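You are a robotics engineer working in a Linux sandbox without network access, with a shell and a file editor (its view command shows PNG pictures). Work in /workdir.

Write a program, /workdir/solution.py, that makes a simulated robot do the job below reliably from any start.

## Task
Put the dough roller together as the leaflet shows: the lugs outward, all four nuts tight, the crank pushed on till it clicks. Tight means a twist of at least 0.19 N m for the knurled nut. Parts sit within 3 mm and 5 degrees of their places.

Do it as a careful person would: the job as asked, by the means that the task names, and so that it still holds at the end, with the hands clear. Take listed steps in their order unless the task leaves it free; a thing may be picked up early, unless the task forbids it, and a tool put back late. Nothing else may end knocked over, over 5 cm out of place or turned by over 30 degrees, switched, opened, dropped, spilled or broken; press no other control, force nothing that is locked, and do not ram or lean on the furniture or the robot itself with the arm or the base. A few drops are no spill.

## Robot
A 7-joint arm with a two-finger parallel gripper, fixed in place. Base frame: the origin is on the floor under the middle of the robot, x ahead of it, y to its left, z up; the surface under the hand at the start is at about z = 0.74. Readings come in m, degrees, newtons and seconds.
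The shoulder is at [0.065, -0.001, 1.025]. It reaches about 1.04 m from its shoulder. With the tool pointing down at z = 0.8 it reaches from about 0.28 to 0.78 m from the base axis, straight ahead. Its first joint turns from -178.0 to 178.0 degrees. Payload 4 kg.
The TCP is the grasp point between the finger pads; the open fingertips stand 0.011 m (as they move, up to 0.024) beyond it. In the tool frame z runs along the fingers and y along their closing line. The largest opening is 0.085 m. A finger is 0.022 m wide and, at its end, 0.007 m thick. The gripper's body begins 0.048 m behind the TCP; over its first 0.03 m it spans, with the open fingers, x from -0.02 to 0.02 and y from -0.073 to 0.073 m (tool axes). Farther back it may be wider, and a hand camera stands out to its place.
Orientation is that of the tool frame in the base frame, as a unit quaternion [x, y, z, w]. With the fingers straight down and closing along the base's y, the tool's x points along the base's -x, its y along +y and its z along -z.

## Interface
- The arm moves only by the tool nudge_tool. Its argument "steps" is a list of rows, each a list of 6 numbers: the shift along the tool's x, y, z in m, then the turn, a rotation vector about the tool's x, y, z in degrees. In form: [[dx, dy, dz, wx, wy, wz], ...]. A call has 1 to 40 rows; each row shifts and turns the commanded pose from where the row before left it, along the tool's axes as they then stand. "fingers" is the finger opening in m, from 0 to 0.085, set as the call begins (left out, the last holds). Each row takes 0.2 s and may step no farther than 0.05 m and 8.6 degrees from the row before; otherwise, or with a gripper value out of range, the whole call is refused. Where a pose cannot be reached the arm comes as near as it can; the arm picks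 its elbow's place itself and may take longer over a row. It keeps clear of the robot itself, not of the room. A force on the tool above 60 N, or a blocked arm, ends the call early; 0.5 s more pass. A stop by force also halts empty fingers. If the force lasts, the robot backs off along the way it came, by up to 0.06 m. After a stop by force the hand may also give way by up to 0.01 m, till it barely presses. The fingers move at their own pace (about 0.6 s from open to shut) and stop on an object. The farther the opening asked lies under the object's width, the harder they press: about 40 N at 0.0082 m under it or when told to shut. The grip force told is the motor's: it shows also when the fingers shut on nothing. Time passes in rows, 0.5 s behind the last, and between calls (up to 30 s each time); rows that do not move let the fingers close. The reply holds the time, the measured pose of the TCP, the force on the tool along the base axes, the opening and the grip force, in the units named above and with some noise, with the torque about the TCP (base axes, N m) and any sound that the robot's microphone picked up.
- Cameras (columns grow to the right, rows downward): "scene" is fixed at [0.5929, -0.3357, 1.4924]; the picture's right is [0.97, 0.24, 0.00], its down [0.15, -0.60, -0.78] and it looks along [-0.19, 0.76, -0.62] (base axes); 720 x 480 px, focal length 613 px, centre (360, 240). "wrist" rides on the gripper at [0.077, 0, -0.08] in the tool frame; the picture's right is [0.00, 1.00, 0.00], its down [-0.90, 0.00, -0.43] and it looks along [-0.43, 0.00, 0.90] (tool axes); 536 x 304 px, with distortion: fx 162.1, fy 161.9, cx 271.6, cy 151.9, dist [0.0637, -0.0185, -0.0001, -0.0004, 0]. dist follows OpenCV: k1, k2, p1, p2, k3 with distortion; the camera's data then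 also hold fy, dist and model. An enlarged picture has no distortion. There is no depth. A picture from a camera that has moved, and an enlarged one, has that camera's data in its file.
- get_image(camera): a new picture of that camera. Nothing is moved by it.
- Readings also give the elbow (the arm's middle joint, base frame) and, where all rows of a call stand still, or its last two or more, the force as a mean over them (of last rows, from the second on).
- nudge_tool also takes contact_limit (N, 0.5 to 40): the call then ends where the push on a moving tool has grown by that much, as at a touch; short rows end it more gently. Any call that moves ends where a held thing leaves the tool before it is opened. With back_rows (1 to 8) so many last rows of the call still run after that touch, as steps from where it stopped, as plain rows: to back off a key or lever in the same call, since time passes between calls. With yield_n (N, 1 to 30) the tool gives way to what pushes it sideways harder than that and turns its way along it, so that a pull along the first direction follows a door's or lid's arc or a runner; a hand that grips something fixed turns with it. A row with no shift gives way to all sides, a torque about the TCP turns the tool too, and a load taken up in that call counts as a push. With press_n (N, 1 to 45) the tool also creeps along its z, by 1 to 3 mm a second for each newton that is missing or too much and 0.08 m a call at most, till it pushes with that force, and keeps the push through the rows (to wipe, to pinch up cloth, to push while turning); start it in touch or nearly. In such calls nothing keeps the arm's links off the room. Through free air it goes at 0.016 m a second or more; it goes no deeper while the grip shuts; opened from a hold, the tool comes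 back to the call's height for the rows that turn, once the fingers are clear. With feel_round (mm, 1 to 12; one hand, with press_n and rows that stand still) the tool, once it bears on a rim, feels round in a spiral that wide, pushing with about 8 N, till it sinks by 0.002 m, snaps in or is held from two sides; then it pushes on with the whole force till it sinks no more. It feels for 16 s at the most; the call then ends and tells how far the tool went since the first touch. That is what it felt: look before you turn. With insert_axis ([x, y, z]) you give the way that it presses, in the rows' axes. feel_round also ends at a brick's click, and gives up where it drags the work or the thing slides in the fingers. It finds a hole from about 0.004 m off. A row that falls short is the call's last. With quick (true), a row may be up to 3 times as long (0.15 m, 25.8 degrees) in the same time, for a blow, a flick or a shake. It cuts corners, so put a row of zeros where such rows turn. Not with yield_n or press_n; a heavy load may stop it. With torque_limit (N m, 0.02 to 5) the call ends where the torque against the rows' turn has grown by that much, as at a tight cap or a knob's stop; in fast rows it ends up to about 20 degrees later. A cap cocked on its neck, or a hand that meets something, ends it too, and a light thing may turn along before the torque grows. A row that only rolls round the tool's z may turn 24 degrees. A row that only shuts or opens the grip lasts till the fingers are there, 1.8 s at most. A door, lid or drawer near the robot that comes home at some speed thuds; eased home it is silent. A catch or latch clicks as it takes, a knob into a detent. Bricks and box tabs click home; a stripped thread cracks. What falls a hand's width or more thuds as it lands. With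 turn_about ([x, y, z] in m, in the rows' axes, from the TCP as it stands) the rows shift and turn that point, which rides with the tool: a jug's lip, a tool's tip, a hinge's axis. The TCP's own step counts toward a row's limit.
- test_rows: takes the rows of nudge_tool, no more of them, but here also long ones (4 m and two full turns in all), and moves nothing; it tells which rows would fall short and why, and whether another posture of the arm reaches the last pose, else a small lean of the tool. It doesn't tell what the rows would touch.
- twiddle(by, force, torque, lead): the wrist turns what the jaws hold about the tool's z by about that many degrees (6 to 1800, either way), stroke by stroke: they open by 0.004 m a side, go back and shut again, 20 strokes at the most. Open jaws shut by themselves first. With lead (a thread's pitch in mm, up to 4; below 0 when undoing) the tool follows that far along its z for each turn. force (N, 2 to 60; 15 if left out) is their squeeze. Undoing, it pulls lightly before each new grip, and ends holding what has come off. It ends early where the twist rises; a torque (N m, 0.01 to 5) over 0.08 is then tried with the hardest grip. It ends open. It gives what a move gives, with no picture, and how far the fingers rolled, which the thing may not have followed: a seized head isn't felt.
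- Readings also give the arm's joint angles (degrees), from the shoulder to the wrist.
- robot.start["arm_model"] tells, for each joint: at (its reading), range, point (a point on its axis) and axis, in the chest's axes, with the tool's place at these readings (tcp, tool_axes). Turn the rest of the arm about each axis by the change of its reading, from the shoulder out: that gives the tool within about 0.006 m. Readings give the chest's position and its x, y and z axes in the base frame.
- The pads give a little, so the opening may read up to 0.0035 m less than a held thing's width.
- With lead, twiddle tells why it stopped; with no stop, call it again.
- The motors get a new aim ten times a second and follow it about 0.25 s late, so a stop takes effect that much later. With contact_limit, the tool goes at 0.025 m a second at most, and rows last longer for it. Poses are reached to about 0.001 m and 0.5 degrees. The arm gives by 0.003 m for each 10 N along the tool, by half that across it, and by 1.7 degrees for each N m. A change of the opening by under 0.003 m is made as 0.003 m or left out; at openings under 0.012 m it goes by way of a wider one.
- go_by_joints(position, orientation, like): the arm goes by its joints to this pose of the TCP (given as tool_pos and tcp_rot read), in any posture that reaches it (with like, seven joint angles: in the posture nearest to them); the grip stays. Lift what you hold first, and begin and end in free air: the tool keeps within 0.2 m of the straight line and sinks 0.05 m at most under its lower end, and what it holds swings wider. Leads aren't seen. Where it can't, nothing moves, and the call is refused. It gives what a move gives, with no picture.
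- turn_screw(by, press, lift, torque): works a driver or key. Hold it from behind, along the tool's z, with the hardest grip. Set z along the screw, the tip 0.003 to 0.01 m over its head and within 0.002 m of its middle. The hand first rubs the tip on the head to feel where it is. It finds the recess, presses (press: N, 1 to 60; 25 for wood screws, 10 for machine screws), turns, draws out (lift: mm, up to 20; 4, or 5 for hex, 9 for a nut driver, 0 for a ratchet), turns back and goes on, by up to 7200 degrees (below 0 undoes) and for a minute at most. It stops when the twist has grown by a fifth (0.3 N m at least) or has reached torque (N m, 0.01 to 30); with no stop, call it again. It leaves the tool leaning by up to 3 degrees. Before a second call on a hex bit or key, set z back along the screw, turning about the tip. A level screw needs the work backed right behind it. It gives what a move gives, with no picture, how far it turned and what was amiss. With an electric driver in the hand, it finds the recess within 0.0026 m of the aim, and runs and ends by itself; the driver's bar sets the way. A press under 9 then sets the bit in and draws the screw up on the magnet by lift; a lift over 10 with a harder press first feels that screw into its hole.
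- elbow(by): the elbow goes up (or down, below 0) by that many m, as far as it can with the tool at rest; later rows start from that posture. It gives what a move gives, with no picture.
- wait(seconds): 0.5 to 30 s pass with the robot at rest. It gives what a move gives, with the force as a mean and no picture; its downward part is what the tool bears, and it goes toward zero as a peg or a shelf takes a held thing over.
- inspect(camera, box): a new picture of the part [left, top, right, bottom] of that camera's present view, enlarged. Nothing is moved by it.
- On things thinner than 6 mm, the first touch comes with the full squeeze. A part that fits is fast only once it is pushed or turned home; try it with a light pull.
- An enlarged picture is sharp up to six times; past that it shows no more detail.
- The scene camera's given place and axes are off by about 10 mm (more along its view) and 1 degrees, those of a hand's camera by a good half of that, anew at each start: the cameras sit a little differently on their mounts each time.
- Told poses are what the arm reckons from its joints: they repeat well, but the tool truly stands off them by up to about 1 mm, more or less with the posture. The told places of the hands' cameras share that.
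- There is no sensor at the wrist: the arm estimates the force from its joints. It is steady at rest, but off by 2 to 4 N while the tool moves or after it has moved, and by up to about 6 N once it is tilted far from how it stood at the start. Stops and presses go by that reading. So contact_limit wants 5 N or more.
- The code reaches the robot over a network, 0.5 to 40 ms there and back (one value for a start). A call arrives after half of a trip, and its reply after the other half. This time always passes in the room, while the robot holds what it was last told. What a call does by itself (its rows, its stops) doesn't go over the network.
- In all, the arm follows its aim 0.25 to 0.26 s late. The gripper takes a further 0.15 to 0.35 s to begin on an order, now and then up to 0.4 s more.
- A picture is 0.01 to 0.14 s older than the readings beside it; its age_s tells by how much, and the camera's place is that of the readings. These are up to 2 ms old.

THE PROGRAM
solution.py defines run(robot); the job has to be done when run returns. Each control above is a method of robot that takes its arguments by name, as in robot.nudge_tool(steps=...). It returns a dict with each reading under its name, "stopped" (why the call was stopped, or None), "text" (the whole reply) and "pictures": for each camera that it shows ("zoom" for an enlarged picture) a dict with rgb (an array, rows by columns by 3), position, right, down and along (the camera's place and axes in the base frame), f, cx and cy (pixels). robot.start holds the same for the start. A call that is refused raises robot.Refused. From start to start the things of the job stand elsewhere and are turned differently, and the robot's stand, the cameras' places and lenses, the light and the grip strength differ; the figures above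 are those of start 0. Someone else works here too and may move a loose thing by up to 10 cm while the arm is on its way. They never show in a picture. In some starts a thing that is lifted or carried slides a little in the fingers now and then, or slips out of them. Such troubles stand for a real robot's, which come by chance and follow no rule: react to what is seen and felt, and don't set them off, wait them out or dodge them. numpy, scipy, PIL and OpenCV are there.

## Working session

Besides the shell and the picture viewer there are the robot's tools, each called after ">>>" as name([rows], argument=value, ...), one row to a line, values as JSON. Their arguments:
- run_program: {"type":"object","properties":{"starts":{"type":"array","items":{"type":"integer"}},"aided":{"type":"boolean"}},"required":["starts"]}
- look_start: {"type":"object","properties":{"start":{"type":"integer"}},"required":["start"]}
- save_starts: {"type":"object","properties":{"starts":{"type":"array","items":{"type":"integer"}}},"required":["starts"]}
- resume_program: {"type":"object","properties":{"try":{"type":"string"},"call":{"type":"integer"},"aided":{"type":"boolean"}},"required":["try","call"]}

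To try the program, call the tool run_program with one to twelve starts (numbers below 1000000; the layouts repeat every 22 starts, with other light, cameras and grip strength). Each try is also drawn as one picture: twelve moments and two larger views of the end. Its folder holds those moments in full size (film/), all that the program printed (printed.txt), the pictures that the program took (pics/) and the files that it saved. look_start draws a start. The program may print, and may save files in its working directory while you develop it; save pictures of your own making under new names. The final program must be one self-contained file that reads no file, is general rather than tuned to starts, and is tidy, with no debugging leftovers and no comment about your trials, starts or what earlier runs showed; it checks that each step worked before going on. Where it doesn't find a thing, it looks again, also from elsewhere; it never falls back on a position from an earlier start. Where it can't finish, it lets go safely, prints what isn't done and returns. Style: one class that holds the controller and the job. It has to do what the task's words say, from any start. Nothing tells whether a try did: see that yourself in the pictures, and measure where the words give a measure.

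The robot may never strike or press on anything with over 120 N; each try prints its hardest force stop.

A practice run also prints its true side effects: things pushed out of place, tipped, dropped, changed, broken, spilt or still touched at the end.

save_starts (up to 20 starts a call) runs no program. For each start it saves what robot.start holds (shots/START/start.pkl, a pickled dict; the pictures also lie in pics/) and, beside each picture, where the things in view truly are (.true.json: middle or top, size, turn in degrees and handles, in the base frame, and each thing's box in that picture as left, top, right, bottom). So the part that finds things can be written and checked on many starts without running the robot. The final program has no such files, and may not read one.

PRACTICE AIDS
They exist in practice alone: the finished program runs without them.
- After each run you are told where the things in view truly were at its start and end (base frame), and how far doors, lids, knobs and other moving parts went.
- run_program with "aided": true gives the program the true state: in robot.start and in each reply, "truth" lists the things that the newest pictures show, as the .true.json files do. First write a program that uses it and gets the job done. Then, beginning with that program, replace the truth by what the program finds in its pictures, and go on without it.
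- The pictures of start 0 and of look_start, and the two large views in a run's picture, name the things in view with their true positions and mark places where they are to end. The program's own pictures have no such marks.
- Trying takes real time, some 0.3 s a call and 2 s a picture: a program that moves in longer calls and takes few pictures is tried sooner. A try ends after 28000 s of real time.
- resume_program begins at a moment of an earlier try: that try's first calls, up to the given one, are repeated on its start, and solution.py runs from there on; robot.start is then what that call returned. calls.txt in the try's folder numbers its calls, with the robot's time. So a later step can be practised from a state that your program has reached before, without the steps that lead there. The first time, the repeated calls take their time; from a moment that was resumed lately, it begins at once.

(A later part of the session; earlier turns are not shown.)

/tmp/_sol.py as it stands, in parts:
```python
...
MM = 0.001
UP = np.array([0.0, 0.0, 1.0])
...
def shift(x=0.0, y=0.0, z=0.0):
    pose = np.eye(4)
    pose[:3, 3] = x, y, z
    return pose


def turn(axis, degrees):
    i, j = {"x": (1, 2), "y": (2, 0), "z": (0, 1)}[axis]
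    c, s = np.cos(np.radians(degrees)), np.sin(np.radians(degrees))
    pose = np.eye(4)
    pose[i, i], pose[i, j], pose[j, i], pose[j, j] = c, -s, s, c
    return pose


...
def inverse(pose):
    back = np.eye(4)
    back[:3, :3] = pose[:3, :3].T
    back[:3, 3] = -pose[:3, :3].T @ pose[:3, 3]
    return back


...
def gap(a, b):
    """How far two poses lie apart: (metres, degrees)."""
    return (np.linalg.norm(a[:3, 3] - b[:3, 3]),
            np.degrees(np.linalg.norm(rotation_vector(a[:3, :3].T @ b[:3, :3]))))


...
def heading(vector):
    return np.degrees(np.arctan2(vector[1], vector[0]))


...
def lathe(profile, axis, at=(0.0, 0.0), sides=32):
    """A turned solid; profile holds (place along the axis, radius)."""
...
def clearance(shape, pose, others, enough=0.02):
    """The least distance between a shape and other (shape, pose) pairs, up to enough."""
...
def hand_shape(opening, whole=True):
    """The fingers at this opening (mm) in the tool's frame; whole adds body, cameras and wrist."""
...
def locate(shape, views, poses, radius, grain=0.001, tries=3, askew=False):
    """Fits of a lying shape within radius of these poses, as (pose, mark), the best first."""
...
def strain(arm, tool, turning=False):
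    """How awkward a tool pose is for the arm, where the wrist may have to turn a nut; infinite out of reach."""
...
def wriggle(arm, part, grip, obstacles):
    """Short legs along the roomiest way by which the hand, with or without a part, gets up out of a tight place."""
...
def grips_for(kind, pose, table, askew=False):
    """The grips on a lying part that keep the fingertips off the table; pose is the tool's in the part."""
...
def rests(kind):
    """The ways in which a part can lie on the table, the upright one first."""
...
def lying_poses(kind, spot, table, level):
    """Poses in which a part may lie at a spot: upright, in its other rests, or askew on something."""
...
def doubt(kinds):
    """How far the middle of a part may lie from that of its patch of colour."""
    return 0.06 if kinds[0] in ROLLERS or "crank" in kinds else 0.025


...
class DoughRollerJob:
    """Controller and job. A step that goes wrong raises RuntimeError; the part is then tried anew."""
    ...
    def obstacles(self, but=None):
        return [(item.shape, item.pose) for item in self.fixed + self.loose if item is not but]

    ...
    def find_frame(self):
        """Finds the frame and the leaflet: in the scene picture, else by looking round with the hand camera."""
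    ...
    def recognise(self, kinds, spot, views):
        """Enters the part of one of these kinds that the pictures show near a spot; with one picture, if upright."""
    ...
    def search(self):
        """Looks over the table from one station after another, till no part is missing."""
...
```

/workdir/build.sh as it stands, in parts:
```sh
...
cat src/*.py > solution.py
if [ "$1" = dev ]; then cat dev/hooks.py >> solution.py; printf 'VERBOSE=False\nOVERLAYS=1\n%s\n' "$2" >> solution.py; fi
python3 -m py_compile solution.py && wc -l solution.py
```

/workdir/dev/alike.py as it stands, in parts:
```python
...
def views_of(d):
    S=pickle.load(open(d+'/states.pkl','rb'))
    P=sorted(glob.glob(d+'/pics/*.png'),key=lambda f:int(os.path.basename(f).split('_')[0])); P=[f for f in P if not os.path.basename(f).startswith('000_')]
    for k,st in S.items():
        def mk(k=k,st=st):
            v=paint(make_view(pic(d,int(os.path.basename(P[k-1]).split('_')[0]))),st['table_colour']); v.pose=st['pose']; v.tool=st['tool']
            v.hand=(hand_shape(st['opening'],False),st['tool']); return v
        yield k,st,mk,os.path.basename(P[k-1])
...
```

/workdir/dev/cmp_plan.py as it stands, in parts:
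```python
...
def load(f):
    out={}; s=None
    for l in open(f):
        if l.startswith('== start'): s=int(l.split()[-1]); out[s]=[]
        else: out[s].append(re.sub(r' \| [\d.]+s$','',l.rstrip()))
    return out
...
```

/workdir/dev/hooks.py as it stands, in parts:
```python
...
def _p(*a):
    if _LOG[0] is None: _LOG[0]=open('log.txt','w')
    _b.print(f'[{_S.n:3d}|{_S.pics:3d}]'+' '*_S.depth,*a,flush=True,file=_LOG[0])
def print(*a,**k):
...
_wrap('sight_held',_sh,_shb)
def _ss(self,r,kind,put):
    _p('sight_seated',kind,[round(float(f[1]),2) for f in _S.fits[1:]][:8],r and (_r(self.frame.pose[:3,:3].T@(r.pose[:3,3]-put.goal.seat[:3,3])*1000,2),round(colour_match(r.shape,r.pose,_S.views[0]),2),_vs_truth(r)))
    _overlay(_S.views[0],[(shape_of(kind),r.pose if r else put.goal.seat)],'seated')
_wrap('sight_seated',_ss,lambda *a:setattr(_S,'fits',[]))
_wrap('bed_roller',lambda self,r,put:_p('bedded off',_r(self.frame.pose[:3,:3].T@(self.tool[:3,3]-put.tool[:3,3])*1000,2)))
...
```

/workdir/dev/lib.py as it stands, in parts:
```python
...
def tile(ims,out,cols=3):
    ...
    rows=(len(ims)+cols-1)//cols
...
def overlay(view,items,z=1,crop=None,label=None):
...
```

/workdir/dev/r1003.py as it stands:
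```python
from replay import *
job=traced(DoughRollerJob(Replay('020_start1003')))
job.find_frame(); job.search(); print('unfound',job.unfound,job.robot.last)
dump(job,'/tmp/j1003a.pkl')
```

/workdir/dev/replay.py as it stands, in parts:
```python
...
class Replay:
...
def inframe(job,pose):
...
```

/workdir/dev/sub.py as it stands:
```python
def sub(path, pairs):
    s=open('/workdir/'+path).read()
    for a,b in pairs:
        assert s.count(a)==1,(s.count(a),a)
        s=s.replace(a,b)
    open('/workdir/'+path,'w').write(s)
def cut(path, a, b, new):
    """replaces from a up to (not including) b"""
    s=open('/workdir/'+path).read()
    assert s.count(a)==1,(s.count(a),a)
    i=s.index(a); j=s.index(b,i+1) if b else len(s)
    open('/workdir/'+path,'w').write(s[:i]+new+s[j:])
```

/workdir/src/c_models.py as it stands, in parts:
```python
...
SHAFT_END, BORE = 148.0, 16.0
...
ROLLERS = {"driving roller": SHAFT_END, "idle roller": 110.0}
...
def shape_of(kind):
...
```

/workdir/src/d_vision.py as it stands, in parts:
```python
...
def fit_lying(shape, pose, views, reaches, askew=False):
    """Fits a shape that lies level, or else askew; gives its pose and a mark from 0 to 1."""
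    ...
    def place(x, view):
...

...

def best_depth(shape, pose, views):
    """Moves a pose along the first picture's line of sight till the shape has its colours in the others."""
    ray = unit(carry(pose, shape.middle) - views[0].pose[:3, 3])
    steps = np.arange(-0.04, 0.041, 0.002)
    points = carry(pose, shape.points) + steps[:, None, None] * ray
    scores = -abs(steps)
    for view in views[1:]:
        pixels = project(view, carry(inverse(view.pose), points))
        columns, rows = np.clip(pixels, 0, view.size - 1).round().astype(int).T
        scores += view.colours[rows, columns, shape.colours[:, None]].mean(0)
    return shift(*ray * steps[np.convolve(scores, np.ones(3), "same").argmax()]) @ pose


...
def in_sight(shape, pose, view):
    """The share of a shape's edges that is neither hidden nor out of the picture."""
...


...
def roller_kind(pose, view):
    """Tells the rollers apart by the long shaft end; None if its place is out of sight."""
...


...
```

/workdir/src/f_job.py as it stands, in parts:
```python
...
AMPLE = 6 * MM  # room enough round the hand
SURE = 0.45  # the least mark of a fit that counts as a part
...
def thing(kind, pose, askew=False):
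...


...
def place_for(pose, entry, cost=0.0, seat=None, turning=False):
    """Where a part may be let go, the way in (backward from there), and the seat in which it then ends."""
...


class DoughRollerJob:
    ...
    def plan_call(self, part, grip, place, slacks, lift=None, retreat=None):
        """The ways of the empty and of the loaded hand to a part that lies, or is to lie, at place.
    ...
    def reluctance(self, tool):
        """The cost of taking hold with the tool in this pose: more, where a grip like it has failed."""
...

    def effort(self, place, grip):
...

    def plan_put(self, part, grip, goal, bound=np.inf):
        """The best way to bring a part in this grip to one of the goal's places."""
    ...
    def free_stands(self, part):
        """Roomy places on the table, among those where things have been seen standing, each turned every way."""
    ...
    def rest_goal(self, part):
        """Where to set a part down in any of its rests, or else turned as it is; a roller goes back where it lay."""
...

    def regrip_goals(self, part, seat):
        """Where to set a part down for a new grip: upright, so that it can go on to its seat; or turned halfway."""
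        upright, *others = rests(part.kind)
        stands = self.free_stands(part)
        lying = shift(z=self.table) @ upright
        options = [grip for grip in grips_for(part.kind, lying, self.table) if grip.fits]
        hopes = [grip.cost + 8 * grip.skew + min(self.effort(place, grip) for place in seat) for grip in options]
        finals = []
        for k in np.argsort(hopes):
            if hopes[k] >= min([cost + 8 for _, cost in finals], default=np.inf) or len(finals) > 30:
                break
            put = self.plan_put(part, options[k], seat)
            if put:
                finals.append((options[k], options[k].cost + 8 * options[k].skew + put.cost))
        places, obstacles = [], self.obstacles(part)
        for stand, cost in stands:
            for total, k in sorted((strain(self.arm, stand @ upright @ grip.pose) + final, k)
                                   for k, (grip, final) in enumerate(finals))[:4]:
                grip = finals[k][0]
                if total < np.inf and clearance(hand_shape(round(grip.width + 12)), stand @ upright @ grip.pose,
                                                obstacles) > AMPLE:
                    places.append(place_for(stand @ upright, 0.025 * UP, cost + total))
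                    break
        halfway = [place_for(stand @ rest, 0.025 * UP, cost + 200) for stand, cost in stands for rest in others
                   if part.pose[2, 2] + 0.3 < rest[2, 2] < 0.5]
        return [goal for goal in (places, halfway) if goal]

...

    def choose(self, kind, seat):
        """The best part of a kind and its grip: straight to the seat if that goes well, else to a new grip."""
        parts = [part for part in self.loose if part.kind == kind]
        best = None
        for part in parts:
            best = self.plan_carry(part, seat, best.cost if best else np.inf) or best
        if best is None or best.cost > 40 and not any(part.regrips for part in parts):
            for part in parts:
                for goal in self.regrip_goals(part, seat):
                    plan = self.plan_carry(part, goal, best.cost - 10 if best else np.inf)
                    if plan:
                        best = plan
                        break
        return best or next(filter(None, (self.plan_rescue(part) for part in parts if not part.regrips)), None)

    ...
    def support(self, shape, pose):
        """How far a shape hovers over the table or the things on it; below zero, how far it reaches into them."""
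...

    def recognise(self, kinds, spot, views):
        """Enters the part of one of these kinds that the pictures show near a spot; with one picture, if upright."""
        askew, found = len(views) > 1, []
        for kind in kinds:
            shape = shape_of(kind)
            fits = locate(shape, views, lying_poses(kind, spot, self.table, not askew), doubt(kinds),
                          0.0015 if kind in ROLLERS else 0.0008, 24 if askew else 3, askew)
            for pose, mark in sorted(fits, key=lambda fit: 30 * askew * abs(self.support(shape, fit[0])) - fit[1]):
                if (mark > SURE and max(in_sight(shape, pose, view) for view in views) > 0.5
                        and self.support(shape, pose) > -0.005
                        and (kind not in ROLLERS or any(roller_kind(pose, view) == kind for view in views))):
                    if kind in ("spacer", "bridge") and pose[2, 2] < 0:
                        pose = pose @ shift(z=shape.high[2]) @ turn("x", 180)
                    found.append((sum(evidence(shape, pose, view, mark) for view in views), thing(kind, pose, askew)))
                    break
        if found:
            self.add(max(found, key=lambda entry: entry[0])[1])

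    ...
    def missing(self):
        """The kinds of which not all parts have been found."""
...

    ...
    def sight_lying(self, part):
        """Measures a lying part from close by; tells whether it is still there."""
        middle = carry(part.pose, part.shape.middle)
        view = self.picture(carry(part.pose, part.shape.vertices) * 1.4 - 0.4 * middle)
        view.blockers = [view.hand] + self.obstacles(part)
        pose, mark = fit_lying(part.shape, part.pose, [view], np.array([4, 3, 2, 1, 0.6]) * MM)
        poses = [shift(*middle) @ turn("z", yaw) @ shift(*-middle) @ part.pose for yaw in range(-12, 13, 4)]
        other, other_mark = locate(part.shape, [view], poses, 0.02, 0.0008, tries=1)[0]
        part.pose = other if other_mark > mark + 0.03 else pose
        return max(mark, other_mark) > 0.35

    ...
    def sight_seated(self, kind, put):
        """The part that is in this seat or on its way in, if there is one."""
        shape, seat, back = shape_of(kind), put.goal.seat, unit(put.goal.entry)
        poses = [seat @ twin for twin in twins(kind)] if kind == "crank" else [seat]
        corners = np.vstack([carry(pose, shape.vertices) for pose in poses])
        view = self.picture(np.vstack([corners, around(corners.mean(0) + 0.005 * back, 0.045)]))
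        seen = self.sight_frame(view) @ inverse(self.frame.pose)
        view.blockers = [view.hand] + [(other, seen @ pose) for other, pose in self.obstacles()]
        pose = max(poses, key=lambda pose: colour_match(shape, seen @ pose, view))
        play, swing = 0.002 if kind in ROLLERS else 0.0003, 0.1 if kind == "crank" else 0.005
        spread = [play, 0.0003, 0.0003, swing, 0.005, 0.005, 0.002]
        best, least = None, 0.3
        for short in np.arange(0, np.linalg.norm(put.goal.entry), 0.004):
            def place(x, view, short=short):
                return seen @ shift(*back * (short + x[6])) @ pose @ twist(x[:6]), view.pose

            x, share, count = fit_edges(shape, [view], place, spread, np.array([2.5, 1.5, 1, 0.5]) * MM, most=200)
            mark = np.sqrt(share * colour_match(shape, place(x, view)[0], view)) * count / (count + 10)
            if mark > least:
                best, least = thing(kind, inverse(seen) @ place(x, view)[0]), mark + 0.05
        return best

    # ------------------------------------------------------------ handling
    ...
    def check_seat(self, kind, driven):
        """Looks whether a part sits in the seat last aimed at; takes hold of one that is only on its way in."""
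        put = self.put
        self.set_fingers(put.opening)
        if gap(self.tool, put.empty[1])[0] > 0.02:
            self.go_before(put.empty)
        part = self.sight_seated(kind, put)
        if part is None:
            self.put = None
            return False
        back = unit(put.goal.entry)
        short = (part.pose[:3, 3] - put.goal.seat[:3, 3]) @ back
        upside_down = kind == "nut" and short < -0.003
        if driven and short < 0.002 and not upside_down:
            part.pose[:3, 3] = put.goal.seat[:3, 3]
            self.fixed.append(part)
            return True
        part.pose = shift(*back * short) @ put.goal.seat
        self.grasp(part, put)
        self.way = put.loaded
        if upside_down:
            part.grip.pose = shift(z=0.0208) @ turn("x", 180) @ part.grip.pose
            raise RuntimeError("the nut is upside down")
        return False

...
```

```bash
cd /workdir && cp -r src dev/old/src_pre021 && python3 - <<'EOF'
import sys; sys.path.insert(0,'dev')
from sub import *
sub('src/d_vision.py',[('''def best_depth(shape, pose, views):''','''def look_alike(kind):
    """The turn, end for end or upside down, after which a part looks much the same."""
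    return turn("z", 180) if kind in ROLLERS else shift(z=shape_of(kind).high[2]) @ turn("x", 180)


def right_way_round(kind, pose, views, askew=False):
    """The pose, or its look-alike if that fits the pictures clearly better."""
    if kind in ("spacer", "bridge"):
        return pose if pose[2, 2] >= 0 else pose @ look_alike(kind)
    (_, mark), (other, other_mark) = (fit_lying(shape_of(kind), guess, views, np.array([3, 2, 1, 0.6]) * MM, askew)
                                      for guess in (pose, pose @ look_alike(kind)))
    return other if other_mark > mark + 0.05 else pose


def best_depth(shape, pose, views):''')])
sub('src/f_job.py',[('''                if (mark > SURE and max(in_sight(shape, pose, view) for view in views) > 0.5
                        and self.support(shape, pose) > -0.005
                        and (kind not in ROLLERS or any(roller_kind(pose, view) == kind for view in views))):
                    if kind in ("spacer", "bridge") and pose[2, 2] < 0:
                        pose = pose @ shift(z=shape.high[2]) @ turn("x", 180)
''','''                if mark < SURE:
                    continue
                pose = right_way_round(kind, pose, views, askew)
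                if (max(in_sight(shape, pose, view) for view in views) > 0.5 and self.support(shape, pose) > -0.005
                        and (kind not in ROLLERS or any(roller_kind(pose, view) == kind for view in views))):
'''),
('''        part.pose = other if other_mark > mark + 0.03 else pose
''','''        part.pose = right_way_round(part.kind, other if other_mark > mark + 0.03 else pose, [view])
'''),
('''        """The part that is in this seat or on its way in, if there is one."""''',
 '''        """The part that is in this seat or on its way in, if there is one, and whether it is the wrong way round."""'''),
('''                best, least = thing(kind, inverse(seen) @ place(x, view)[0]), mark + 0.05
        return best
''','''                best, least = place(x, view)[0], mark + 0.05
        if best is None:
            return None, False
        wrong_way = kind not in ("nut", "crank") and gap(best, right_way_round(kind, best, [view]))[1] > 90
        return thing(kind, inverse(seen) @ best), wrong_way
'''),
('''        part = self.sight_seated(kind, put)
''','''        part, wrong_way = self.sight_seated(kind, put)
'''),
('''        upside_down = kind == "nut" and short < -0.003
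        if driven and short < 0.002 and not upside_down:
''','''        wrong_way = wrong_way or kind == "nut" and short < -0.003
        if driven and short < 0.002 and not wrong_way:
'''),
('''        if upside_down:
            part.grip.pose = shift(z=0.0208) @ turn("x", 180) @ part.grip.pose
            raise RuntimeError("the nut is upside down")
''','''        if wrong_way:
            part.grip.pose = shift(z=COLLAR * MM * (kind == "nut")) @ look_alike(kind) @ part.grip.pose
            raise RuntimeError(f"the {kind} is the wrong way round")
''')])
sub('src/c_models.py',[]) if False else None
EOF
grep -n "SHAFT_END, BORE\|def nut_shape" -A3 src/*.py | head -20
```

```text
src/c_models.py:8:SHAFT_END, BORE = 148.0, 16.0
src/c_models.py-9-BLOCKS = {"bush": (20.0, 0.6, 12.8), "spacer": (46.0, 17.0, 29.0), "pressure block": (20.0, 7.0, 19.4)}
src/c_models.py-10-ROLLERS = {"driving roller": SHAFT_END, "idle roller": 110.0}
src/c_models.py-11-COLOUR_OF = {"bush": "brass", "spacer": "pale", "pressure block": "red", "bridge": "green", "nut": "black",
--
src/c_models.py:72:def nut_shape():
src/c_models.py-73-    return make_shape([lathe([(4.8, 13.1), (16, 13.1)], "z"), lathe([(0, 7), (4.8, 7)], "z", sides=24)],
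src/c_models.py-74-                      ["black"], rim(0, 0, 16, 3.3, 1) + rim(0, 0, 0, 3.3, -1), spacing=1.0)
src/c_models.py-75-
```

```bash
cd /workdir && python3 - <<'EOF'
import sys; sys.path.insert(0,'dev')
from sub import *
sub('src/d_vision.py',[('shift(z=shape_of(kind).high[2]) @ turn("x", 180)','shift(z=2 * shape_of(kind).middle[2]) @ turn("x", 180)')])
sub('src/c_models.py',[('SHAFT_END, BORE = 148.0, 16.0','SHAFT_END, BORE, COLLAR = 148.0, 16.0, 4.8'),
('''lathe([(4.8, 13.1), (16, 13.1)], "z"), lathe([(0, 7), (4.8, 7)], "z", sides=24)''','''lathe([(COLLAR, 13.1), (16, 13.1)], "z"), lathe([(0, 7), (COLLAR, 7)], "z", sides=24)''')])
sub('dev/hooks.py',[('''def _ss(self,r,kind,put):
''','''def _ss(self,r,kind,put):
    if r[1]: _p('WRONG WAY')
    r=r[0]
''')])
EOF
ls dev; cat dev/lib.py | head -40; cat dev/t_plan.py; ls runs | tail -30
```

```text
alike.py
alike2.py
base.py
chkhand.py
chkpalm.py
cmp_plan.py
colours.py
dist.py
drops.py
e1.py
e2.py
e3.py
e4.py
exp_head.py
f0.pkl
f1.pkl
fitframe.py
fitframe2.py
fitframe3.py
fitrest.py
fitrest2.py
frames.pkl
fuzz
fuzz.py
hooks.py
leaf.py
lib.py
log.sh
m.png
m0.png
m12.png
m18.png
m2.npy
m6.png
mont.py
old
palm.py
palm2.py
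palm3.py
pics.py
r1000.py
r1000b.py
r1000c.py
r1000d.py
r1000e.py
r1000f.py
r1003.py
redo.py
replan.py
replay.py
retwist.txt
show.py
sub.py
t_frame.py
t_plan.py
t_roll.py
why.py
import glob,json,os,sys
import numpy as np, cv2
from PIL import Image
NS={}
def load_src(names=None):
    src=''.join(open(f).read() for f in sorted(glob.glob('/workdir/src/*.py')) if names is None or os.path.basename(f)[0] in names)
    open('/tmp/_sol.py','w').write(src)
    exec(compile(src,'/tmp/_sol.py','exec'),NS)
    return NS
def pic(run,n,kind=None):
    d=glob.glob(f'/workdir/runs/{run}*')[0] if not run.startswith('/') else run
    f=[g for g in glob.glob(f'{d}/pics/*.png') if int(os.path.basename(g).split('_')[0])==n and (kind is None or kind in g)][0]
    j=json.load(open(f[:-4]+'.json'))
    j={k:(np.array(v) if isinstance(v,list) else v) for k,v in j.items()}
    j['rgb']=np.array(Image.open(f).convert('RGB')); j['name']=os.path.basename(f)
    return j
def tile(ims,out,cols=3):
    h=max(i.shape[0] for i in ims); w=max(i.shape[1] for i in ims)
    rows=(len(ims)+cols-1)//cols
    M=np.zeros((h*rows,w*cols,3),np.uint8)
    for k,i in enumerate(ims): M[(k//cols)*h:(k//cols)*h+i.shape[0],(k%cols)*w:(k%cols)*w+i.shape[1]]=i
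    Image.fromarray(M).save(out)
def overlay(view,items,z=1,crop=None,label=None):
    im=cv2.resize(view.rgb,None,fx=z,fy=z,interpolation=cv2.INTER_CUBIC) if z!=1 else view.rgb.copy()
    for k,(sh,pose) in enumerate(items):
        e=NS['visible_edges'](sh,pose,view,1500)
        for p,o in zip(e.pixels,e.outline):
            q=(p+0.5)*z-0.5
            cv2.circle(im,(int(round(q[0]*16)),int(round(q[1]*16))),10,(255,0,255) if o else (0,255,255),-1,cv2.LINE_AA,4)
    if label: cv2.putText(im,label,(3,12),cv2.FONT_HERSHEY_SIMPLEX,0.4,(255,255,0),1)
    return im
def dimfit(build,dims,free,views,place,spread,x0,reaches,verbose=True):
    """joint fit of pose numbers and dimensions; build(dims)->shape"""
    from scipy.spatial import cKDTree
    g=NS; x=np.array(x0,float); dims=dict(dims); spread=np.array(spread,float)
    for reach in reaches:
        sh=build(dims); D=[]
        key=lambda s:np.c_[s.points*1000,np.abs(s.tangents)*0.3,(s.left+s.right)*0.3]
        for k in free:
            s2=build({**dims,k:dims[k]+0.003})
"""offline planning over the saved layouts, from the truth"""
import sys,time,pickle; sys.path.insert(0,'/workdir/dev')
from lib import *
globals().update(load_src())
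F=pickle.load(open('dev/frames.pkl','rb'))
KIND={'brass bush':'bush','spacer block':'spacer','pressure block':'pressure block','knurled nut':'nut','bearing bridge':'bridge','crank':'crank','driving roller':'driving roller','idle roller':'idle roller','roller cradle':'cradle'}
def true_pose(t):
    k=KIND[t['name']]; c=t['centre']; y=t['yaw']
    if k in BLOCKS: return shift(c[0],c[1],.74)@turn('z',y)@shift(-.009)
    if k in ('nut','bridge','cradle'): return shift(c[0],c[1],.74)@turn('z',y)
    if k in ROLLERS: return shift(c[0],c[1],.774)@turn('z',y+90)@shift(-.019*(k=='driving roller'))
    return shift(c[0],c[1],.752)@turn('z',y-90)@shift(*-shape_of('crank').middle)
def describe(job,tool):
    j=posture(job.arm,tool); z=job.frame.pose[:3,:3].T@-tool[:3,2]
    return f"lean {angle_between(tool[:3,2],-UP):.0f}->{heading(z):.0f} j4 {j[3]:.0f} j7 {j[6]:.0f}"
class Fake: pass
def layout(s):
    r=Fake(); r.start=pickle.load(open(f'shots/{s}/start.pkl','rb'))
    job=DoughRollerJob(r)
    P=F[s].copy(); P=shift(*P[:2,3],.74)@turn('z',45*round(heading(P[:3,0])/45))
    job.frame=thing('frame',P); job.fixed=[job.frame,thing('leaflet',P@shift(-.28,.2))]
    job.ground=list(carry(P,job.frame.shape.vertices)[:,:2])
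    T={}
    for c in ('scene','wrist'):
        for t in json.load(open(f'shots/{s}/pics/000_{c}.true.json'))['things']: T[tuple(np.round(t['centre'],3))]=t
    for t in T.values():
        k=KIND[t['name']]
        if k=='cradle': continue
        job.loose.append(thing(k,true_pose(t))); job.ground.append(np.array(t['centre'][:2]))
        if k=='driving roller': job.fixed.append(thing('cradle',true_pose(t)@shift(0,.045,-.034)))
    return job
def upto(job,kind,n=0):
    """everything before the nth part of this kind is fitted"""
    for k in STEPS:
        for i,(pose,entry) in enumerate(seats_for(k)):
            if k==kind and i==n: return job.seat_goal(k,pose,entry)
            job.fixed.append(thing(k,job.frame.pose@pose))
        job.loose=[p for p in job.loose if p.kind!=k]
def play(s,only=STEPS):
    job=layout(s); P=job.frame.pose
    print('== start',s)
    for kind in STEPS:
        for pose,entry in seats_for(kind):
            place=P@pose
            seat=job.seat_goal(kind,pose,entry)
            if kind not in only: job.loose=[p for p in job.loose if p.kind!=kind]
            for it in range(4):
                if not any(p.kind==kind for p in job.loose): break
                t0=time.time(); plan=job.choose(kind,seat)
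                if plan is None: print(f'  {kind}: NO PLAN {time.time()-t0:.1f}s',[(carry(inverse(P),p.pose[:3,3])[:2].round(3),np.hypot(*(p.pose[:2,3]-(.06,0))).round(2)) for p in job.loose if p.kind==kind]); break
                put=job.plan_put(plan.part,plan.grip,plan.goal)
                print(f"  {kind:15s} {'seat ' if plan.final else 'STAGE'} w{plan.grip.width:.0f} cost {plan.cost:.0f} | pick r{np.hypot(*(plan.part.pose[:2,3]-(.06,0))):.2f} {describe(job,plan.pick.tool)} c{plan.pick.cost:.0f} | put {describe(job,put.tool)} c{put.cost:.0f} | {time.time()-t0:.1f}s",flush=True)
                plan.part.pose=put.place; plan.part.regrips+=1
                if plan.final:
                    job.loose=[p for p in job.loose if p is not plan.part]; break
            job.fixed.append(thing(kind,place))
if __name__=='__main__' and len(sys.argv)>1:
    only=[a for a in sys.argv[1:] if not a.isdigit()] or STEPS
    for s in [int(a) for a in sys.argv[1:] if a.isdigit()]: play(s,only)
013_start7
014_start28
014_start6
015_start28
015_start6
016_start2
017_start10
017_start11
017_start18
017_start2
017_start8
017_start9
018_start12
018_start13
018_start14
018_start18
018_start8
018_start9
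019_start15
019_start16
019_start17
019_start18
019_start19
019_start6
020_start1000
020_start1001
020_start1003
020_start1005
020_start20
020_start21
```

```bash
cd /workdir/dev && cat > re_rec.py <<'EOF'
"""re-runs recognise on saved states; prints where the result differs from the run's"""
from alike import *
class F: pass
n=0
for d in sorted(sum((glob.glob('/workdir/runs/'+a) for a in sys.argv[1:]),[])):
    L=list(views_of(d)); s=int(d.split('start')[-1])
    r=F(); r.start=pickle.load(open(f'/workdir/shots/{s}/start.pkl','rb')); job=DoughRollerJob(r)
    for i,((k,st,mk,name),(_,nx,_,_)) in enumerate(zip(L,L[1:])):
        c=st.get('call',[0])
        if c[0]!='recognise': continue
        job.fixed=[thing(*e) for e in st['fixed']]; job.loose=[thing(*e) for e in st['loose']]; job.table=st['table']
        V=[L[i-2*j][2]() for j in range(c[2])]
        for v in V: v.blockers=[v.hand]+job.obstacles()
        got=[]; job.add=got.append; job.recognise(*c[1],V); n+=1
        old=[e for e in nx['loose'] if not any(e[0]==a and gap(e[1],b)[0]<1e-6 for a,b in st['loose'])]
        same=(not got and not old) or (got and old and got[0].kind==old[0][0] and gap(got[0].pose,old[0][1])[0]<.002 and (gap(got[0].pose,old[0][1])[1]<5 or got[0].kind=='nut'))
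        if not same: print(d[-12:],name,c[1][0],len(V),'new',[(g.kind,np.round(g.pose[:3,3],3).tolist(),round(heading(g.pose[:3,0])),round(g.pose[2,2],1)) for g in got],'old',[(a,np.round(b[:3,3],3).tolist(),round(heading(b[:3,0])),round(b[2,2],1)) for a,b in old],flush=True)
print('calls',n)
EOF
export OMP_NUM_THREADS=1 OPENBLAS_NUM_THREADS=1
(timeout 550 python3 re_rec.py '017_*' '018_start1*' > /tmp/rr1.txt 2>&1 &) ; timeout 550 python3 re_rec.py '018_start[89]' '019_*' > /tmp/rr2.txt 2>&1; sleep 20; cat /tmp/rr1.txt /tmp/rr2.txt
```

```text
Traceback (most recent call last):
  File "/workdir/dev/re_rec.py", line 14, in <module>
    got=[]; job.add=got.append; job.recognise(*c[1],V); n+=1
                                ~~~~~~~~~~~~~^^^^^^^^^
TypeError: DoughRollerJob.recognise() takes 4 positional arguments but 5 were given
s/018_start8 048_zoom.png ('driving roller', 'idle roller') 1 new [('idle roller', [0.32, 0.647, 0.774], -42, np.float64(1.0))] old []
/019_start17 055_zoom.png ('driving roller', 'idle roller') 1 new [('idle roller', [0.235, 0.698, 0.773], -56, np.float64(1.0))] old []
/019_start17 569_zoom.png ['nut'] 3 new [('nut', [0.517, 0.185, 0.735], -91, np.float64(1.0))] old [('nut', [0.516, 0.186, 0.755], 17, np.float64(-1.0))]
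/019_start18 046_zoom.png ('driving roller', 'idle roller') 1 new [('idle roller', [0.6, 0.608, 0.774], -88, np.float64(1.0))] old []
/019_start19 047_zoom.png ('driving roller', 'idle roller') 1 new [('idle roller', [0.284, 0.676, 0.774], -39, np.float64(1.0))] old []
s/019_start6 047_zoom.png ('driving roller', 'idle roller') 1 new [('idle roller', [0.586, -0.255, 0.774], -139, np.float64(1.0))] old []
calls 407
```

```bash
cd /workdir && python3 - <<'EOF'
import sys; sys.path.insert(0,'dev')
from sub import *
sub('src/d_vision.py',[('''    """The pose, or its look-alike if that fits the pictures clearly better."""
    if kind in ("spacer", "bridge"):
        return pose if pose[2, 2] >= 0 else pose @ look_alike(kind)
''','''    """The pose, or its look-alike if that fits the pictures clearly better; a part with like sides, face up."""
    if kind in ("spacer", "bridge"):
        return pose if pose[2, 2] >= 0 else pose @ look_alike(kind)
    if kind in ("nut", "crank"):
        return pose
''')])
sub('src/f_job.py',[('''        wrong_way = kind not in ("nut", "crank") and gap(best, right_way_round(kind, best, [view]))[1] > 90
        return thing(kind, inverse(seen) @ best), wrong_way
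''','''        return thing(kind, inverse(seen) @ best), gap(best, right_way_round(kind, best, [view]))[1] > 90
''')])
EOF
cat /tmp/rr1.txt; cd dev; export OMP_NUM_THREADS=1 OPENBLAS_NUM_THREADS=1
(timeout 500 python3 re_rec.py '018_start1*' > /tmp/rr1.txt 2>&1 &) ; timeout 500 python3 r1003.py 2>&1 | cut -c1-220 | head -40; cat /tmp/rr1.txt
```

```text
Traceback (most recent call last):
  File "/workdir/dev/re_rec.py", line 14, in <module>
    got=[]; job.add=got.append; job.recognise(*c[1],V); n+=1
                                ~~~~~~~~~~~~~^^^^^^^^^
TypeError: DoughRollerJob.recognise() takes 4 positional arguments but 5 were given
043_zoom.png recognise ('driving roller', 'idle roller') 1 [-660.   15.   15.] + [] - []
044_zoom.png recognise ('spacer',) 1 [-89. 165.  15.] + [('spacer', '[-93.0, 158.0, 0.0] yaw 146 tilt 0')] - []
045_zoom.png recognise ('spacer',) 1 [-340. -130.   15.] + [] - []
046_zoom.png recognise ('spacer',) 1 [-361.  -37.   15.] + [] - []
047_zoom.png recognise ('bridge', 'crank') 1 [-292.  130.   15.] + [('bridge', '[-292.0, 133.0, 0.0] yaw 64 tilt 0')] - []
048_zoom.png recognise ('bridge', 'crank') 1 [-194. -215.   15.] + [('bridge', '[-192.0, -216.0, 0.0] yaw -58 tilt 0')] - []
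049_zoom.png recognise ('pressure block',) 1 [ 36. 184.  15.] + [('pressure block', '[32.0, 175.0, 0.0] yaw 61 tilt 0')] - []
050_zoom.png recognise ('nut',) 1 [-318. -120.   15.] + [] - []
051_zoom.png recognise ('nut',) 1 [-342.  -32.   15.] + [] - []
052_zoom.png recognise ('nut',) 1 [-666. -104.   15.] + [] - []
058_zoom.png recognise ('spacer',) 1 [124. 155.  15.] + [('spacer', '[130.0, 152.0, 0.0] yaw -62 tilt 0')] - []
059_zoom.png recognise ('bridge', 'crank') 1 [245. 100.  15.] + [('crank', '[239.0, 77.0, 12.0] yaw 32 tilt 0')] - []
060_zoom.png recognise ('bush',) 1 [  42. -175.   15.] + [('bush', '[39.0, -170.0, 0.0] yaw -75 tilt 0')] - []
061_zoom.png recognise ('bush',) 1 [278.   5.  15.] + [('bush', '[272.0, 5.0, -0.0] yaw 1 tilt 0')] - []
062_zoom.png recognise ('pressure block',) 1 [292. 249.  15.] + [('pressure block', '[299.0, 251.0, 0.0] yaw 180 tilt 0')] - []
063_zoom.png recognise ('nut',) 1 [168.  31.  15.] + [('nut', '[167.0, 32.0, 0.0] yaw 91 tilt 0')] - []
069_zoom.png recognise ('driving roller', 'idle roller') 1 [-164.  359.   15.] + [] - []
076_zoom.png recognise ('driving roller', 'idle roller') 1 [-247.  -92.   15.] + [('driving roller', '[-242.0, -99.0, 34.0] yaw 14 tilt 0')] - []
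077_zoom.png recognise ('driving roller', 'idle roller') 1 [-280.   -0.   15.] + [] - []
078_zoom.png recognise ('nut',) 1 [-368.  -24.   15.] + [] - []
079_zoom.png recognise ('nut',) 1 [ 348. -177.   15.] + [('nut', '[348.0, -177.0, 0.0] yaw 90 tilt 0')] - []
080_zoom.png recognise ('nut',) 1 [-393. -225.   15.] + [('nut', '[-395.0, -225.0, 0.0] yaw 91 tilt 0')] - []
081_zoom.png recognise ('nut',) 1 [-412. -171.   15.] + [('nut', '[-414.0, -170.0, -0.0] yaw 89 tilt 0')] - []
OUT OF STEP 086_wrist.png zoom
086_wrist.png recognise ('nut',) 1 [-199.   25.   15.] + [] - []
OUT OF STEP 087_zoom.png wrist
OUT OF STEP 088_zoom.png wrist
OUT OF STEP 092_zoom.png wrist
OUT OF STEP 099_zoom.png wrist
OUT OF STEP 103_zoom.png wrist
OUT OF STEP 115_zoom.png wrist
OUT OF STEP 121_wrist.png zoom
OUT OF STEP 124_zoom.png wrist
OUT OF STEP 135_zoom.png wrist
147_zoom.png recognise ['bush'] 3 [-146.    4.   10.] + [] - []
OUT OF STEP 154_zoom.png wrist
OUT OF STEP 161_zoom.png wrist
167_zoom.png recognise ['bush'] 3 [-96.  20.  10.] + [] - []
OUT OF STEP 171_zoom.png wrist
OUT OF STEP 180_zoom.png wrist
/018_start12 048_zoom.png ('driving roller', 'idle roller') 1 new [('idle roller', [0.212, 0.634, 0.774], -51, np.float64(1.0))] old []
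/018_start12 080_zoom.png ('bridge', 'crank') 1 new [] old [('bridge', [0.297, 0.301, 0.74], -151, np.float64(1.0))]
/018_start13 045_zoom.png ('driving roller', 'idle roller') 1 new [('idle roller', [0.578, 0.313, 0.774], -76, np.float64(1.0))] old []
/018_start14 048_zoom.png ('driving roller', 'idle roller') 1 new [('idle roller', [0.339, 0.629, 0.774], -49, np.float64(1.0))] old []
```

```bash
cd /workdir/dev && cat > re2.py <<'EOF'
from alike import *
class F: pass
ims=[]
for a in sys.argv[1:]:
    run,num=a.split(':'); d=glob.glob('/workdir/runs/'+run)[0]
    L=list(views_of(d)); s=int(d.split('start')[-1])
    r=F(); r.start=pickle.load(open(f'/workdir/shots/{s}/start.pkl','rb')); job=DoughRollerJob(r)
    k,st,mk,name=next(e for e in L if e[3].startswith(num)); c=st['call']
    job.fixed=[thing(*e) for e in st['fixed']]; job.loose=[thing(*e) for e in st['loose']]; job.table=st['table']
    v=mk(); v.blockers=[v.hand]+job.obstacles(); kinds,spot=c[1]
    for kind in kinds:
        sh=shape_of(kind)
        for pose,mark in locate(sh,[v],lying_poses(kind,spot,job.table,True),doubt(kinds),0.0015 if kind in ROLLERS else .0008,3):
            if mark<.3: continue
            m=[round(fit_lying(sh,p,[v],np.array([3,2,1,.6])*MM)[1],2) for p in (pose,pose@look_alike(kind))]
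            print(a,kind,np.round(pose[:3,3],3),round(heading(pose[:3,0])),round(mark,2),m,[(round(in_sight(sh,p,v),2),kind in ROLLERS and roller_kind(p,v)) for p in (pose,pose@look_alike(kind))],round(job.support(sh,pose),4))
    last=[e for e in [x[1] for x in L if x[1].get('call',[0])[0]=='lying'] if e['call'][1][0] in kinds]
    print('   used later',[(e['call'][1][0],np.round(e['call'][1][1][:3,3],3).tolist(),round(heading(e['call'][1][1][:3,0]))) for e in last])
    ims.append(v.rgb)
tile(ims,'/workdir/dev/m.png',2)
EOF
export OMP_NUM_THREADS=1 OPENBLAS_NUM_THREADS=1; python3 re2.py 018_start12:048 018_start12:080 019_start17:055 019_start6:047
```

```text
018_start12:048 driving roller [0.212 0.634 0.774] -51 0.56 [0.53, 0.34] [(0.73, 'idle roller'), (0.72, 'idle roller')] -0.0003
018_start12:048 driving roller [0.211 0.634 0.774] 129 0.32 [0.32, 0.55] [(0.69, 'idle roller'), (0.67, 'idle roller')] -0.0002
018_start12:048 idle roller [0.212 0.634 0.774] -51 0.67 [0.66, 0.49] [(0.78, 'idle roller'), (0.76, 'idle roller')] -0.0001
018_start12:048 idle roller [0.212 0.634 0.774] 129 0.49 [0.47, 0.74] [(0.66, 'idle roller'), (0.55, 'idle roller')] -0.0003
   used later [('driving roller', [0.142, 0.577, 0.773], -51), ('idle roller', [0.212, 0.634, 0.774], -51)]
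   used later [('bridge', [0.297, 0.301, 0.74], -151), ('bridge', [0.497, 0.016, 0.74], 101), ('bridge', [0.239, 0.241, 0.74], 70), ('crank', [0.685, 0.383, 0.752], -63), ('crank', [0.518, 0.065, 0.752], -80)]
019_start17:055 driving roller [0.235 0.697 0.773] -57 0.45 [0.45, 0.31] [(0.71, 'idle roller'), (0.69, 'idle roller')] -0.0004
019_start17:055 idle roller [0.235 0.698 0.773] -56 0.49 [0.56, 0.36] [(0.54, 'idle roller'), (0.62, 'idle roller')] -0.0003
019_start17:055 idle roller [0.235 0.698 0.773] 123 0.35 [0.34, 0.55] [(0.65, 'idle roller'), (0.48, 'idle roller')] -0.0004
   used later [('driving roller', [0.16, 0.648, 0.773], -56), ('idle roller', [0.235, 0.698, 0.773], -56)]
019_start6:047 driving roller [ 0.586 -0.256  0.774] -139 0.55 [0.55, 0.31] [(0.74, 'idle roller'), (0.72, 'idle roller')] -0.0003
019_start6:047 driving roller [ 0.585 -0.255  0.774] 41 0.32 [0.32, 0.59] [(0.69, 'idle roller'), (0.66, 'idle roller')] -0.0002
019_start6:047 idle roller [ 0.586 -0.255  0.774] -139 0.65 [0.64, 0.51] [(0.73, 'idle roller'), (0.74, 'idle roller')] -0.0
019_start6:047 idle roller [ 0.586 -0.255  0.774] 41 0.5 [0.52, 0.64] [(0.7, 'idle roller'), (0.63, 'idle roller')] -0.0002
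   used later [('driving roller', [0.527, -0.187, 0.774], -140), ('idle roller', [0.586, -0.255, 0.774], -139)]
```

View /workdir/dev/m.png

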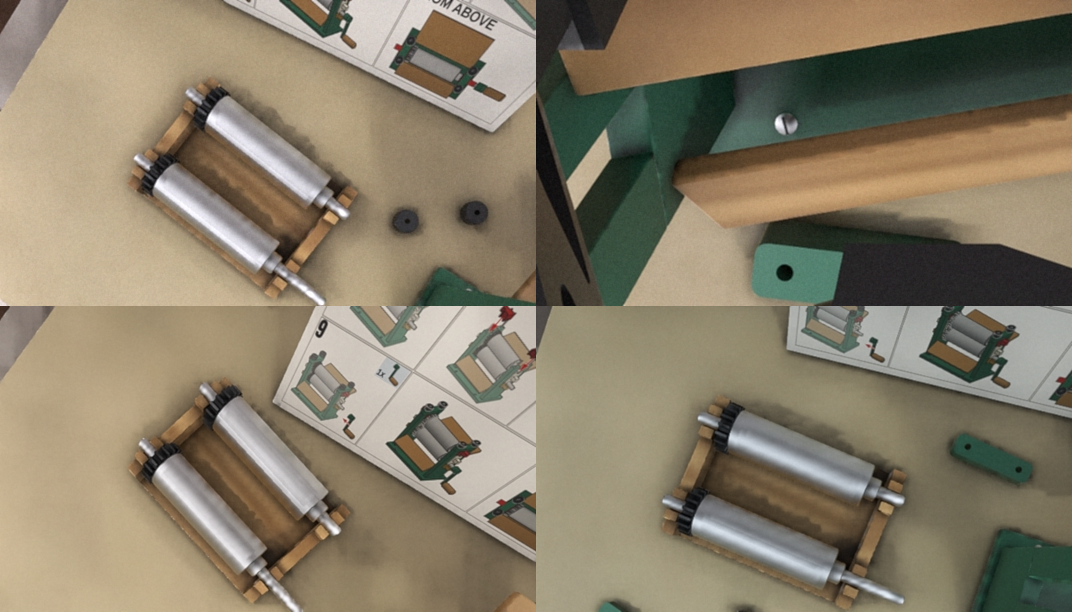

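```bash
cd /workdir/dev && cat > r1003b.py <<'EOF'
from replay import *
job=DoughRollerJob(Replay('020_start1003')); rec=job.recognise
class Stop(BaseException): pass
def r(kinds,spot,views):
    if job.robot.last.startswith('077'):
        v=views[0]; items=[]
        for kind in kinds:
            sh=shape_of(kind)
            for pose,mark in locate(sh,[v],lying_poses(kind,spot,job.table,True),doubt(kinds),0.0015,3):
                if mark<.3: continue
                m=[round(fit_lying(sh,p,[v],np.array([3,2,1,.6])*MM)[1],2) for p in (pose,pose@look_alike(kind))]
                print(kind,inframe(job,pose),round(mark,2),m,[(round(in_sight(sh,p,v),2),roller_kind(p,v)) for p in (pose,pose@look_alike(kind))],round(job.support(sh,pose),4))
                items.append(overlay(v,[(sh,pose)]))
        tile(items[:4],'/workdir/dev/m.png',2); raise Stop
    rec(kinds,spot,views)
job.recognise=r
try: job.find_frame(); job.search()
except Stop: pass
EOF
export OMP_NUM_THREADS=1 OPENBLAS_NUM_THREADS=1; python3 r1003b.py
```

```text
driving roller [-264.0, -12.0, 34.0] yaw 14 tilt 0 0.61 [0.61, 0.42] [(0.92, None), (0.99, 'idle roller')] -0.0014
driving roller [-265.0, -12.0, 34.0] yaw -166 tilt 0 0.41 [0.41, 0.61] [(0.99, 'idle roller'), (0.92, None)] -0.0015
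idle roller [-264.0, -12.0, 34.0] yaw 14 tilt 0 0.61 [0.61, 0.48] [(1.0, None), (0.99, 'idle roller')] -0.0015
idle roller [-264.0, -12.0, 34.0] yaw -166 tilt 0 0.48 [0.47, 0.62] [(0.99, 'idle roller'), (1.0, None)] -0.0015
```

View /workdir/dev/m.png

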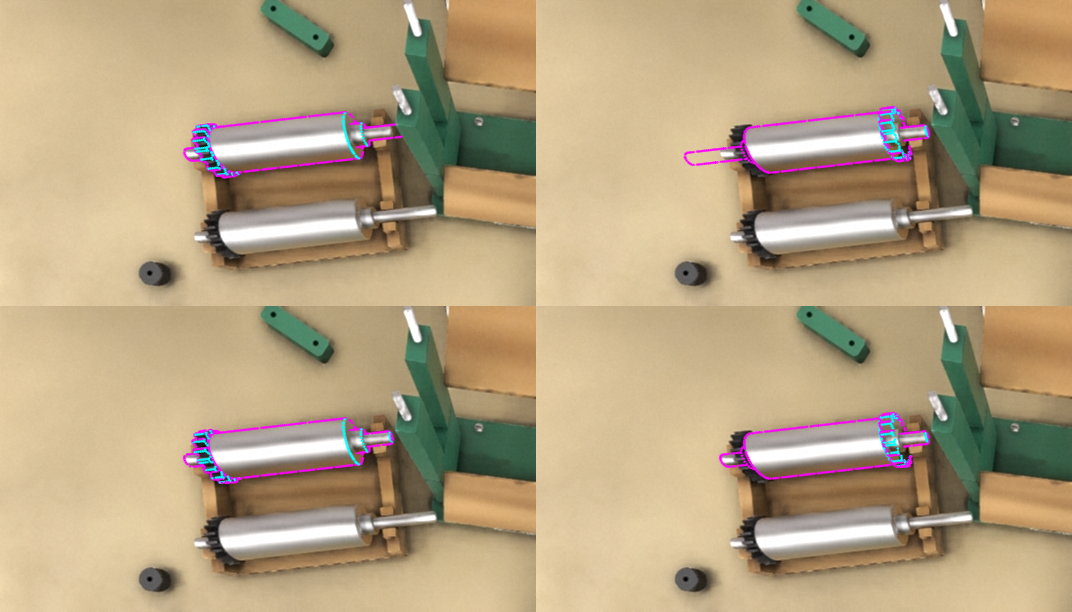

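```bash
cd /workdir
python3 - <<'EOF'
import sys; sys.path.insert(0,'dev')
from sub import *
sub('src/f_job.py',[('''                        and (kind not in ROLLERS or any(roller_kind(pose, view) == kind for view in views))):
''','''                        and (kind not in ROLLERS or self.is_roller(kind, pose, views))):
'''),
('''    def recognise(self, kinds, spot, views):
''','''    def is_roller(self, kind, pose, views):
        """Whether a roller is of this kind: by its shaft, or where that is hidden, as the only one not yet found."""
        seen = {roller_kind(pose, view) for view in views}
        return kind in seen or seen == {None} and set(self.missing()) & set(ROLLERS) == {kind}

    def recognise(self, kinds, spot, views):
''')])
cut('src/f_job.py','    def regrip_goals(self, part, seat):','    def choose(self, kind, seat):','''    def stages(self, part, stands, rest, onward):
        """The places in one rest from which a part can be taken on by one of these (grip, cost)."""
        places, obstacles = [], self.obstacles(part)
        for stand, cost in stands:
            ranked = sorted((strain(self.arm, stand @ rest @ grip.pose) + more, k)
                            for k, (grip, more) in enumerate(onward))
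            for total, k in ranked[:4]:
                grip = onward[k][0]
                if total < np.inf and clearance(hand_shape(round(grip.width + 12)), stand @ rest @ grip.pose,
                                                obstacles) > AMPLE:
                    places.append(place_for(stand @ rest, 0.025 * UP, cost + total))
                    break
        return places

    def regrip_goals(self, part, seat):
        """Where to set a part down for a new grip: upright, so that it can go on to its seat; or turned halfway."""
        upright, *others = rests(part.kind)
        stands, table = self.free_stands(part), shift(z=self.table)
        options = [grip for grip in grips_for(part.kind, table @ upright, self.table) if grip.fits]
        hopes = [grip.cost + 8 * grip.skew + min(self.effort(place, grip) for place in seat) for grip in options]
        finals = []
        for k in np.argsort(hopes):
            if hopes[k] >= min([cost + 8 for _, cost in finals], default=np.inf) or len(finals) > 30:
                break
            put = self.plan_put(part, options[k], seat)
            if put:
                finals.append((options[k], options[k].cost + 8 * options[k].skew + put.cost))
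        yield self.stages(part, stands, upright, finals)
        if part.pose[2, 2] < 0.9:
            halfway = []
            for rest in others:
                onward = [(grip, grip.cost + 200) for grip in grips_for(part.kind, table @ rest, self.table)
                          if sets_down(grip, table @ upright, self.table)]
                halfway += self.stages(part, stands, rest, onward[::1 + len(onward) // 60])
            yield halfway

    def plan_rescue(self, part):
        """The roomiest grip, however slight, on a part in a tight place, to get it out and set it down in the open."""
        obstacles, goal = self.obstacles(part), self.rest_goal(part)
        grips = [grip for grip in grips_for(part.kind, part.pose, self.table, True, SLIGHT)
                 if self.reluctance(part.pose @ grip.pose) < 25]
        rooms = [clearance(hand_shape(round(grip.width + 6)), part.pose @ grip.pose, obstacles, 0.005) for grip in grips]
        order = [k for k in np.argsort([0.2 * MM * grip.cost - room for grip, room in zip(grips, rooms)])
                 if rooms[k] > MM]
        for wriggling, most in ((False, 200), (True, 12)):
            for grip in (grips[k] for k in order[:most]):
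                legs = wriggle(self.arm, part, grip, obstacles) if wriggling else None
                pick = (legs or not wriggling) and self.plan_call(part, grip, part.pose, (6,), legs, legs)
                if pick and self.plan_put(part, grip, goal):
                    return Record(part=part, grip=grip, pick=pick, goal=goal, final=False, cost=pick.cost)
        return None

''')
EOF
grep -n "regrip_goals\|rest_goal" src/*.py
```

```text
src/f_job.py:292:    def rest_goal(self, part):
src/f_job.py:314:    def regrip_goals(self, part, seat):
src/f_job.py:338:        obstacles, goal = self.obstacles(part), self.rest_goal(part)
src/f_job.py:360:                for goal in self.regrip_goals(part, seat):
src/f_job.py:718:        goals = goals + [self.rest_goal(part)]
src/f_job.py:895:                    self.set_down(self.regrip_goals(self.held, seat))
```

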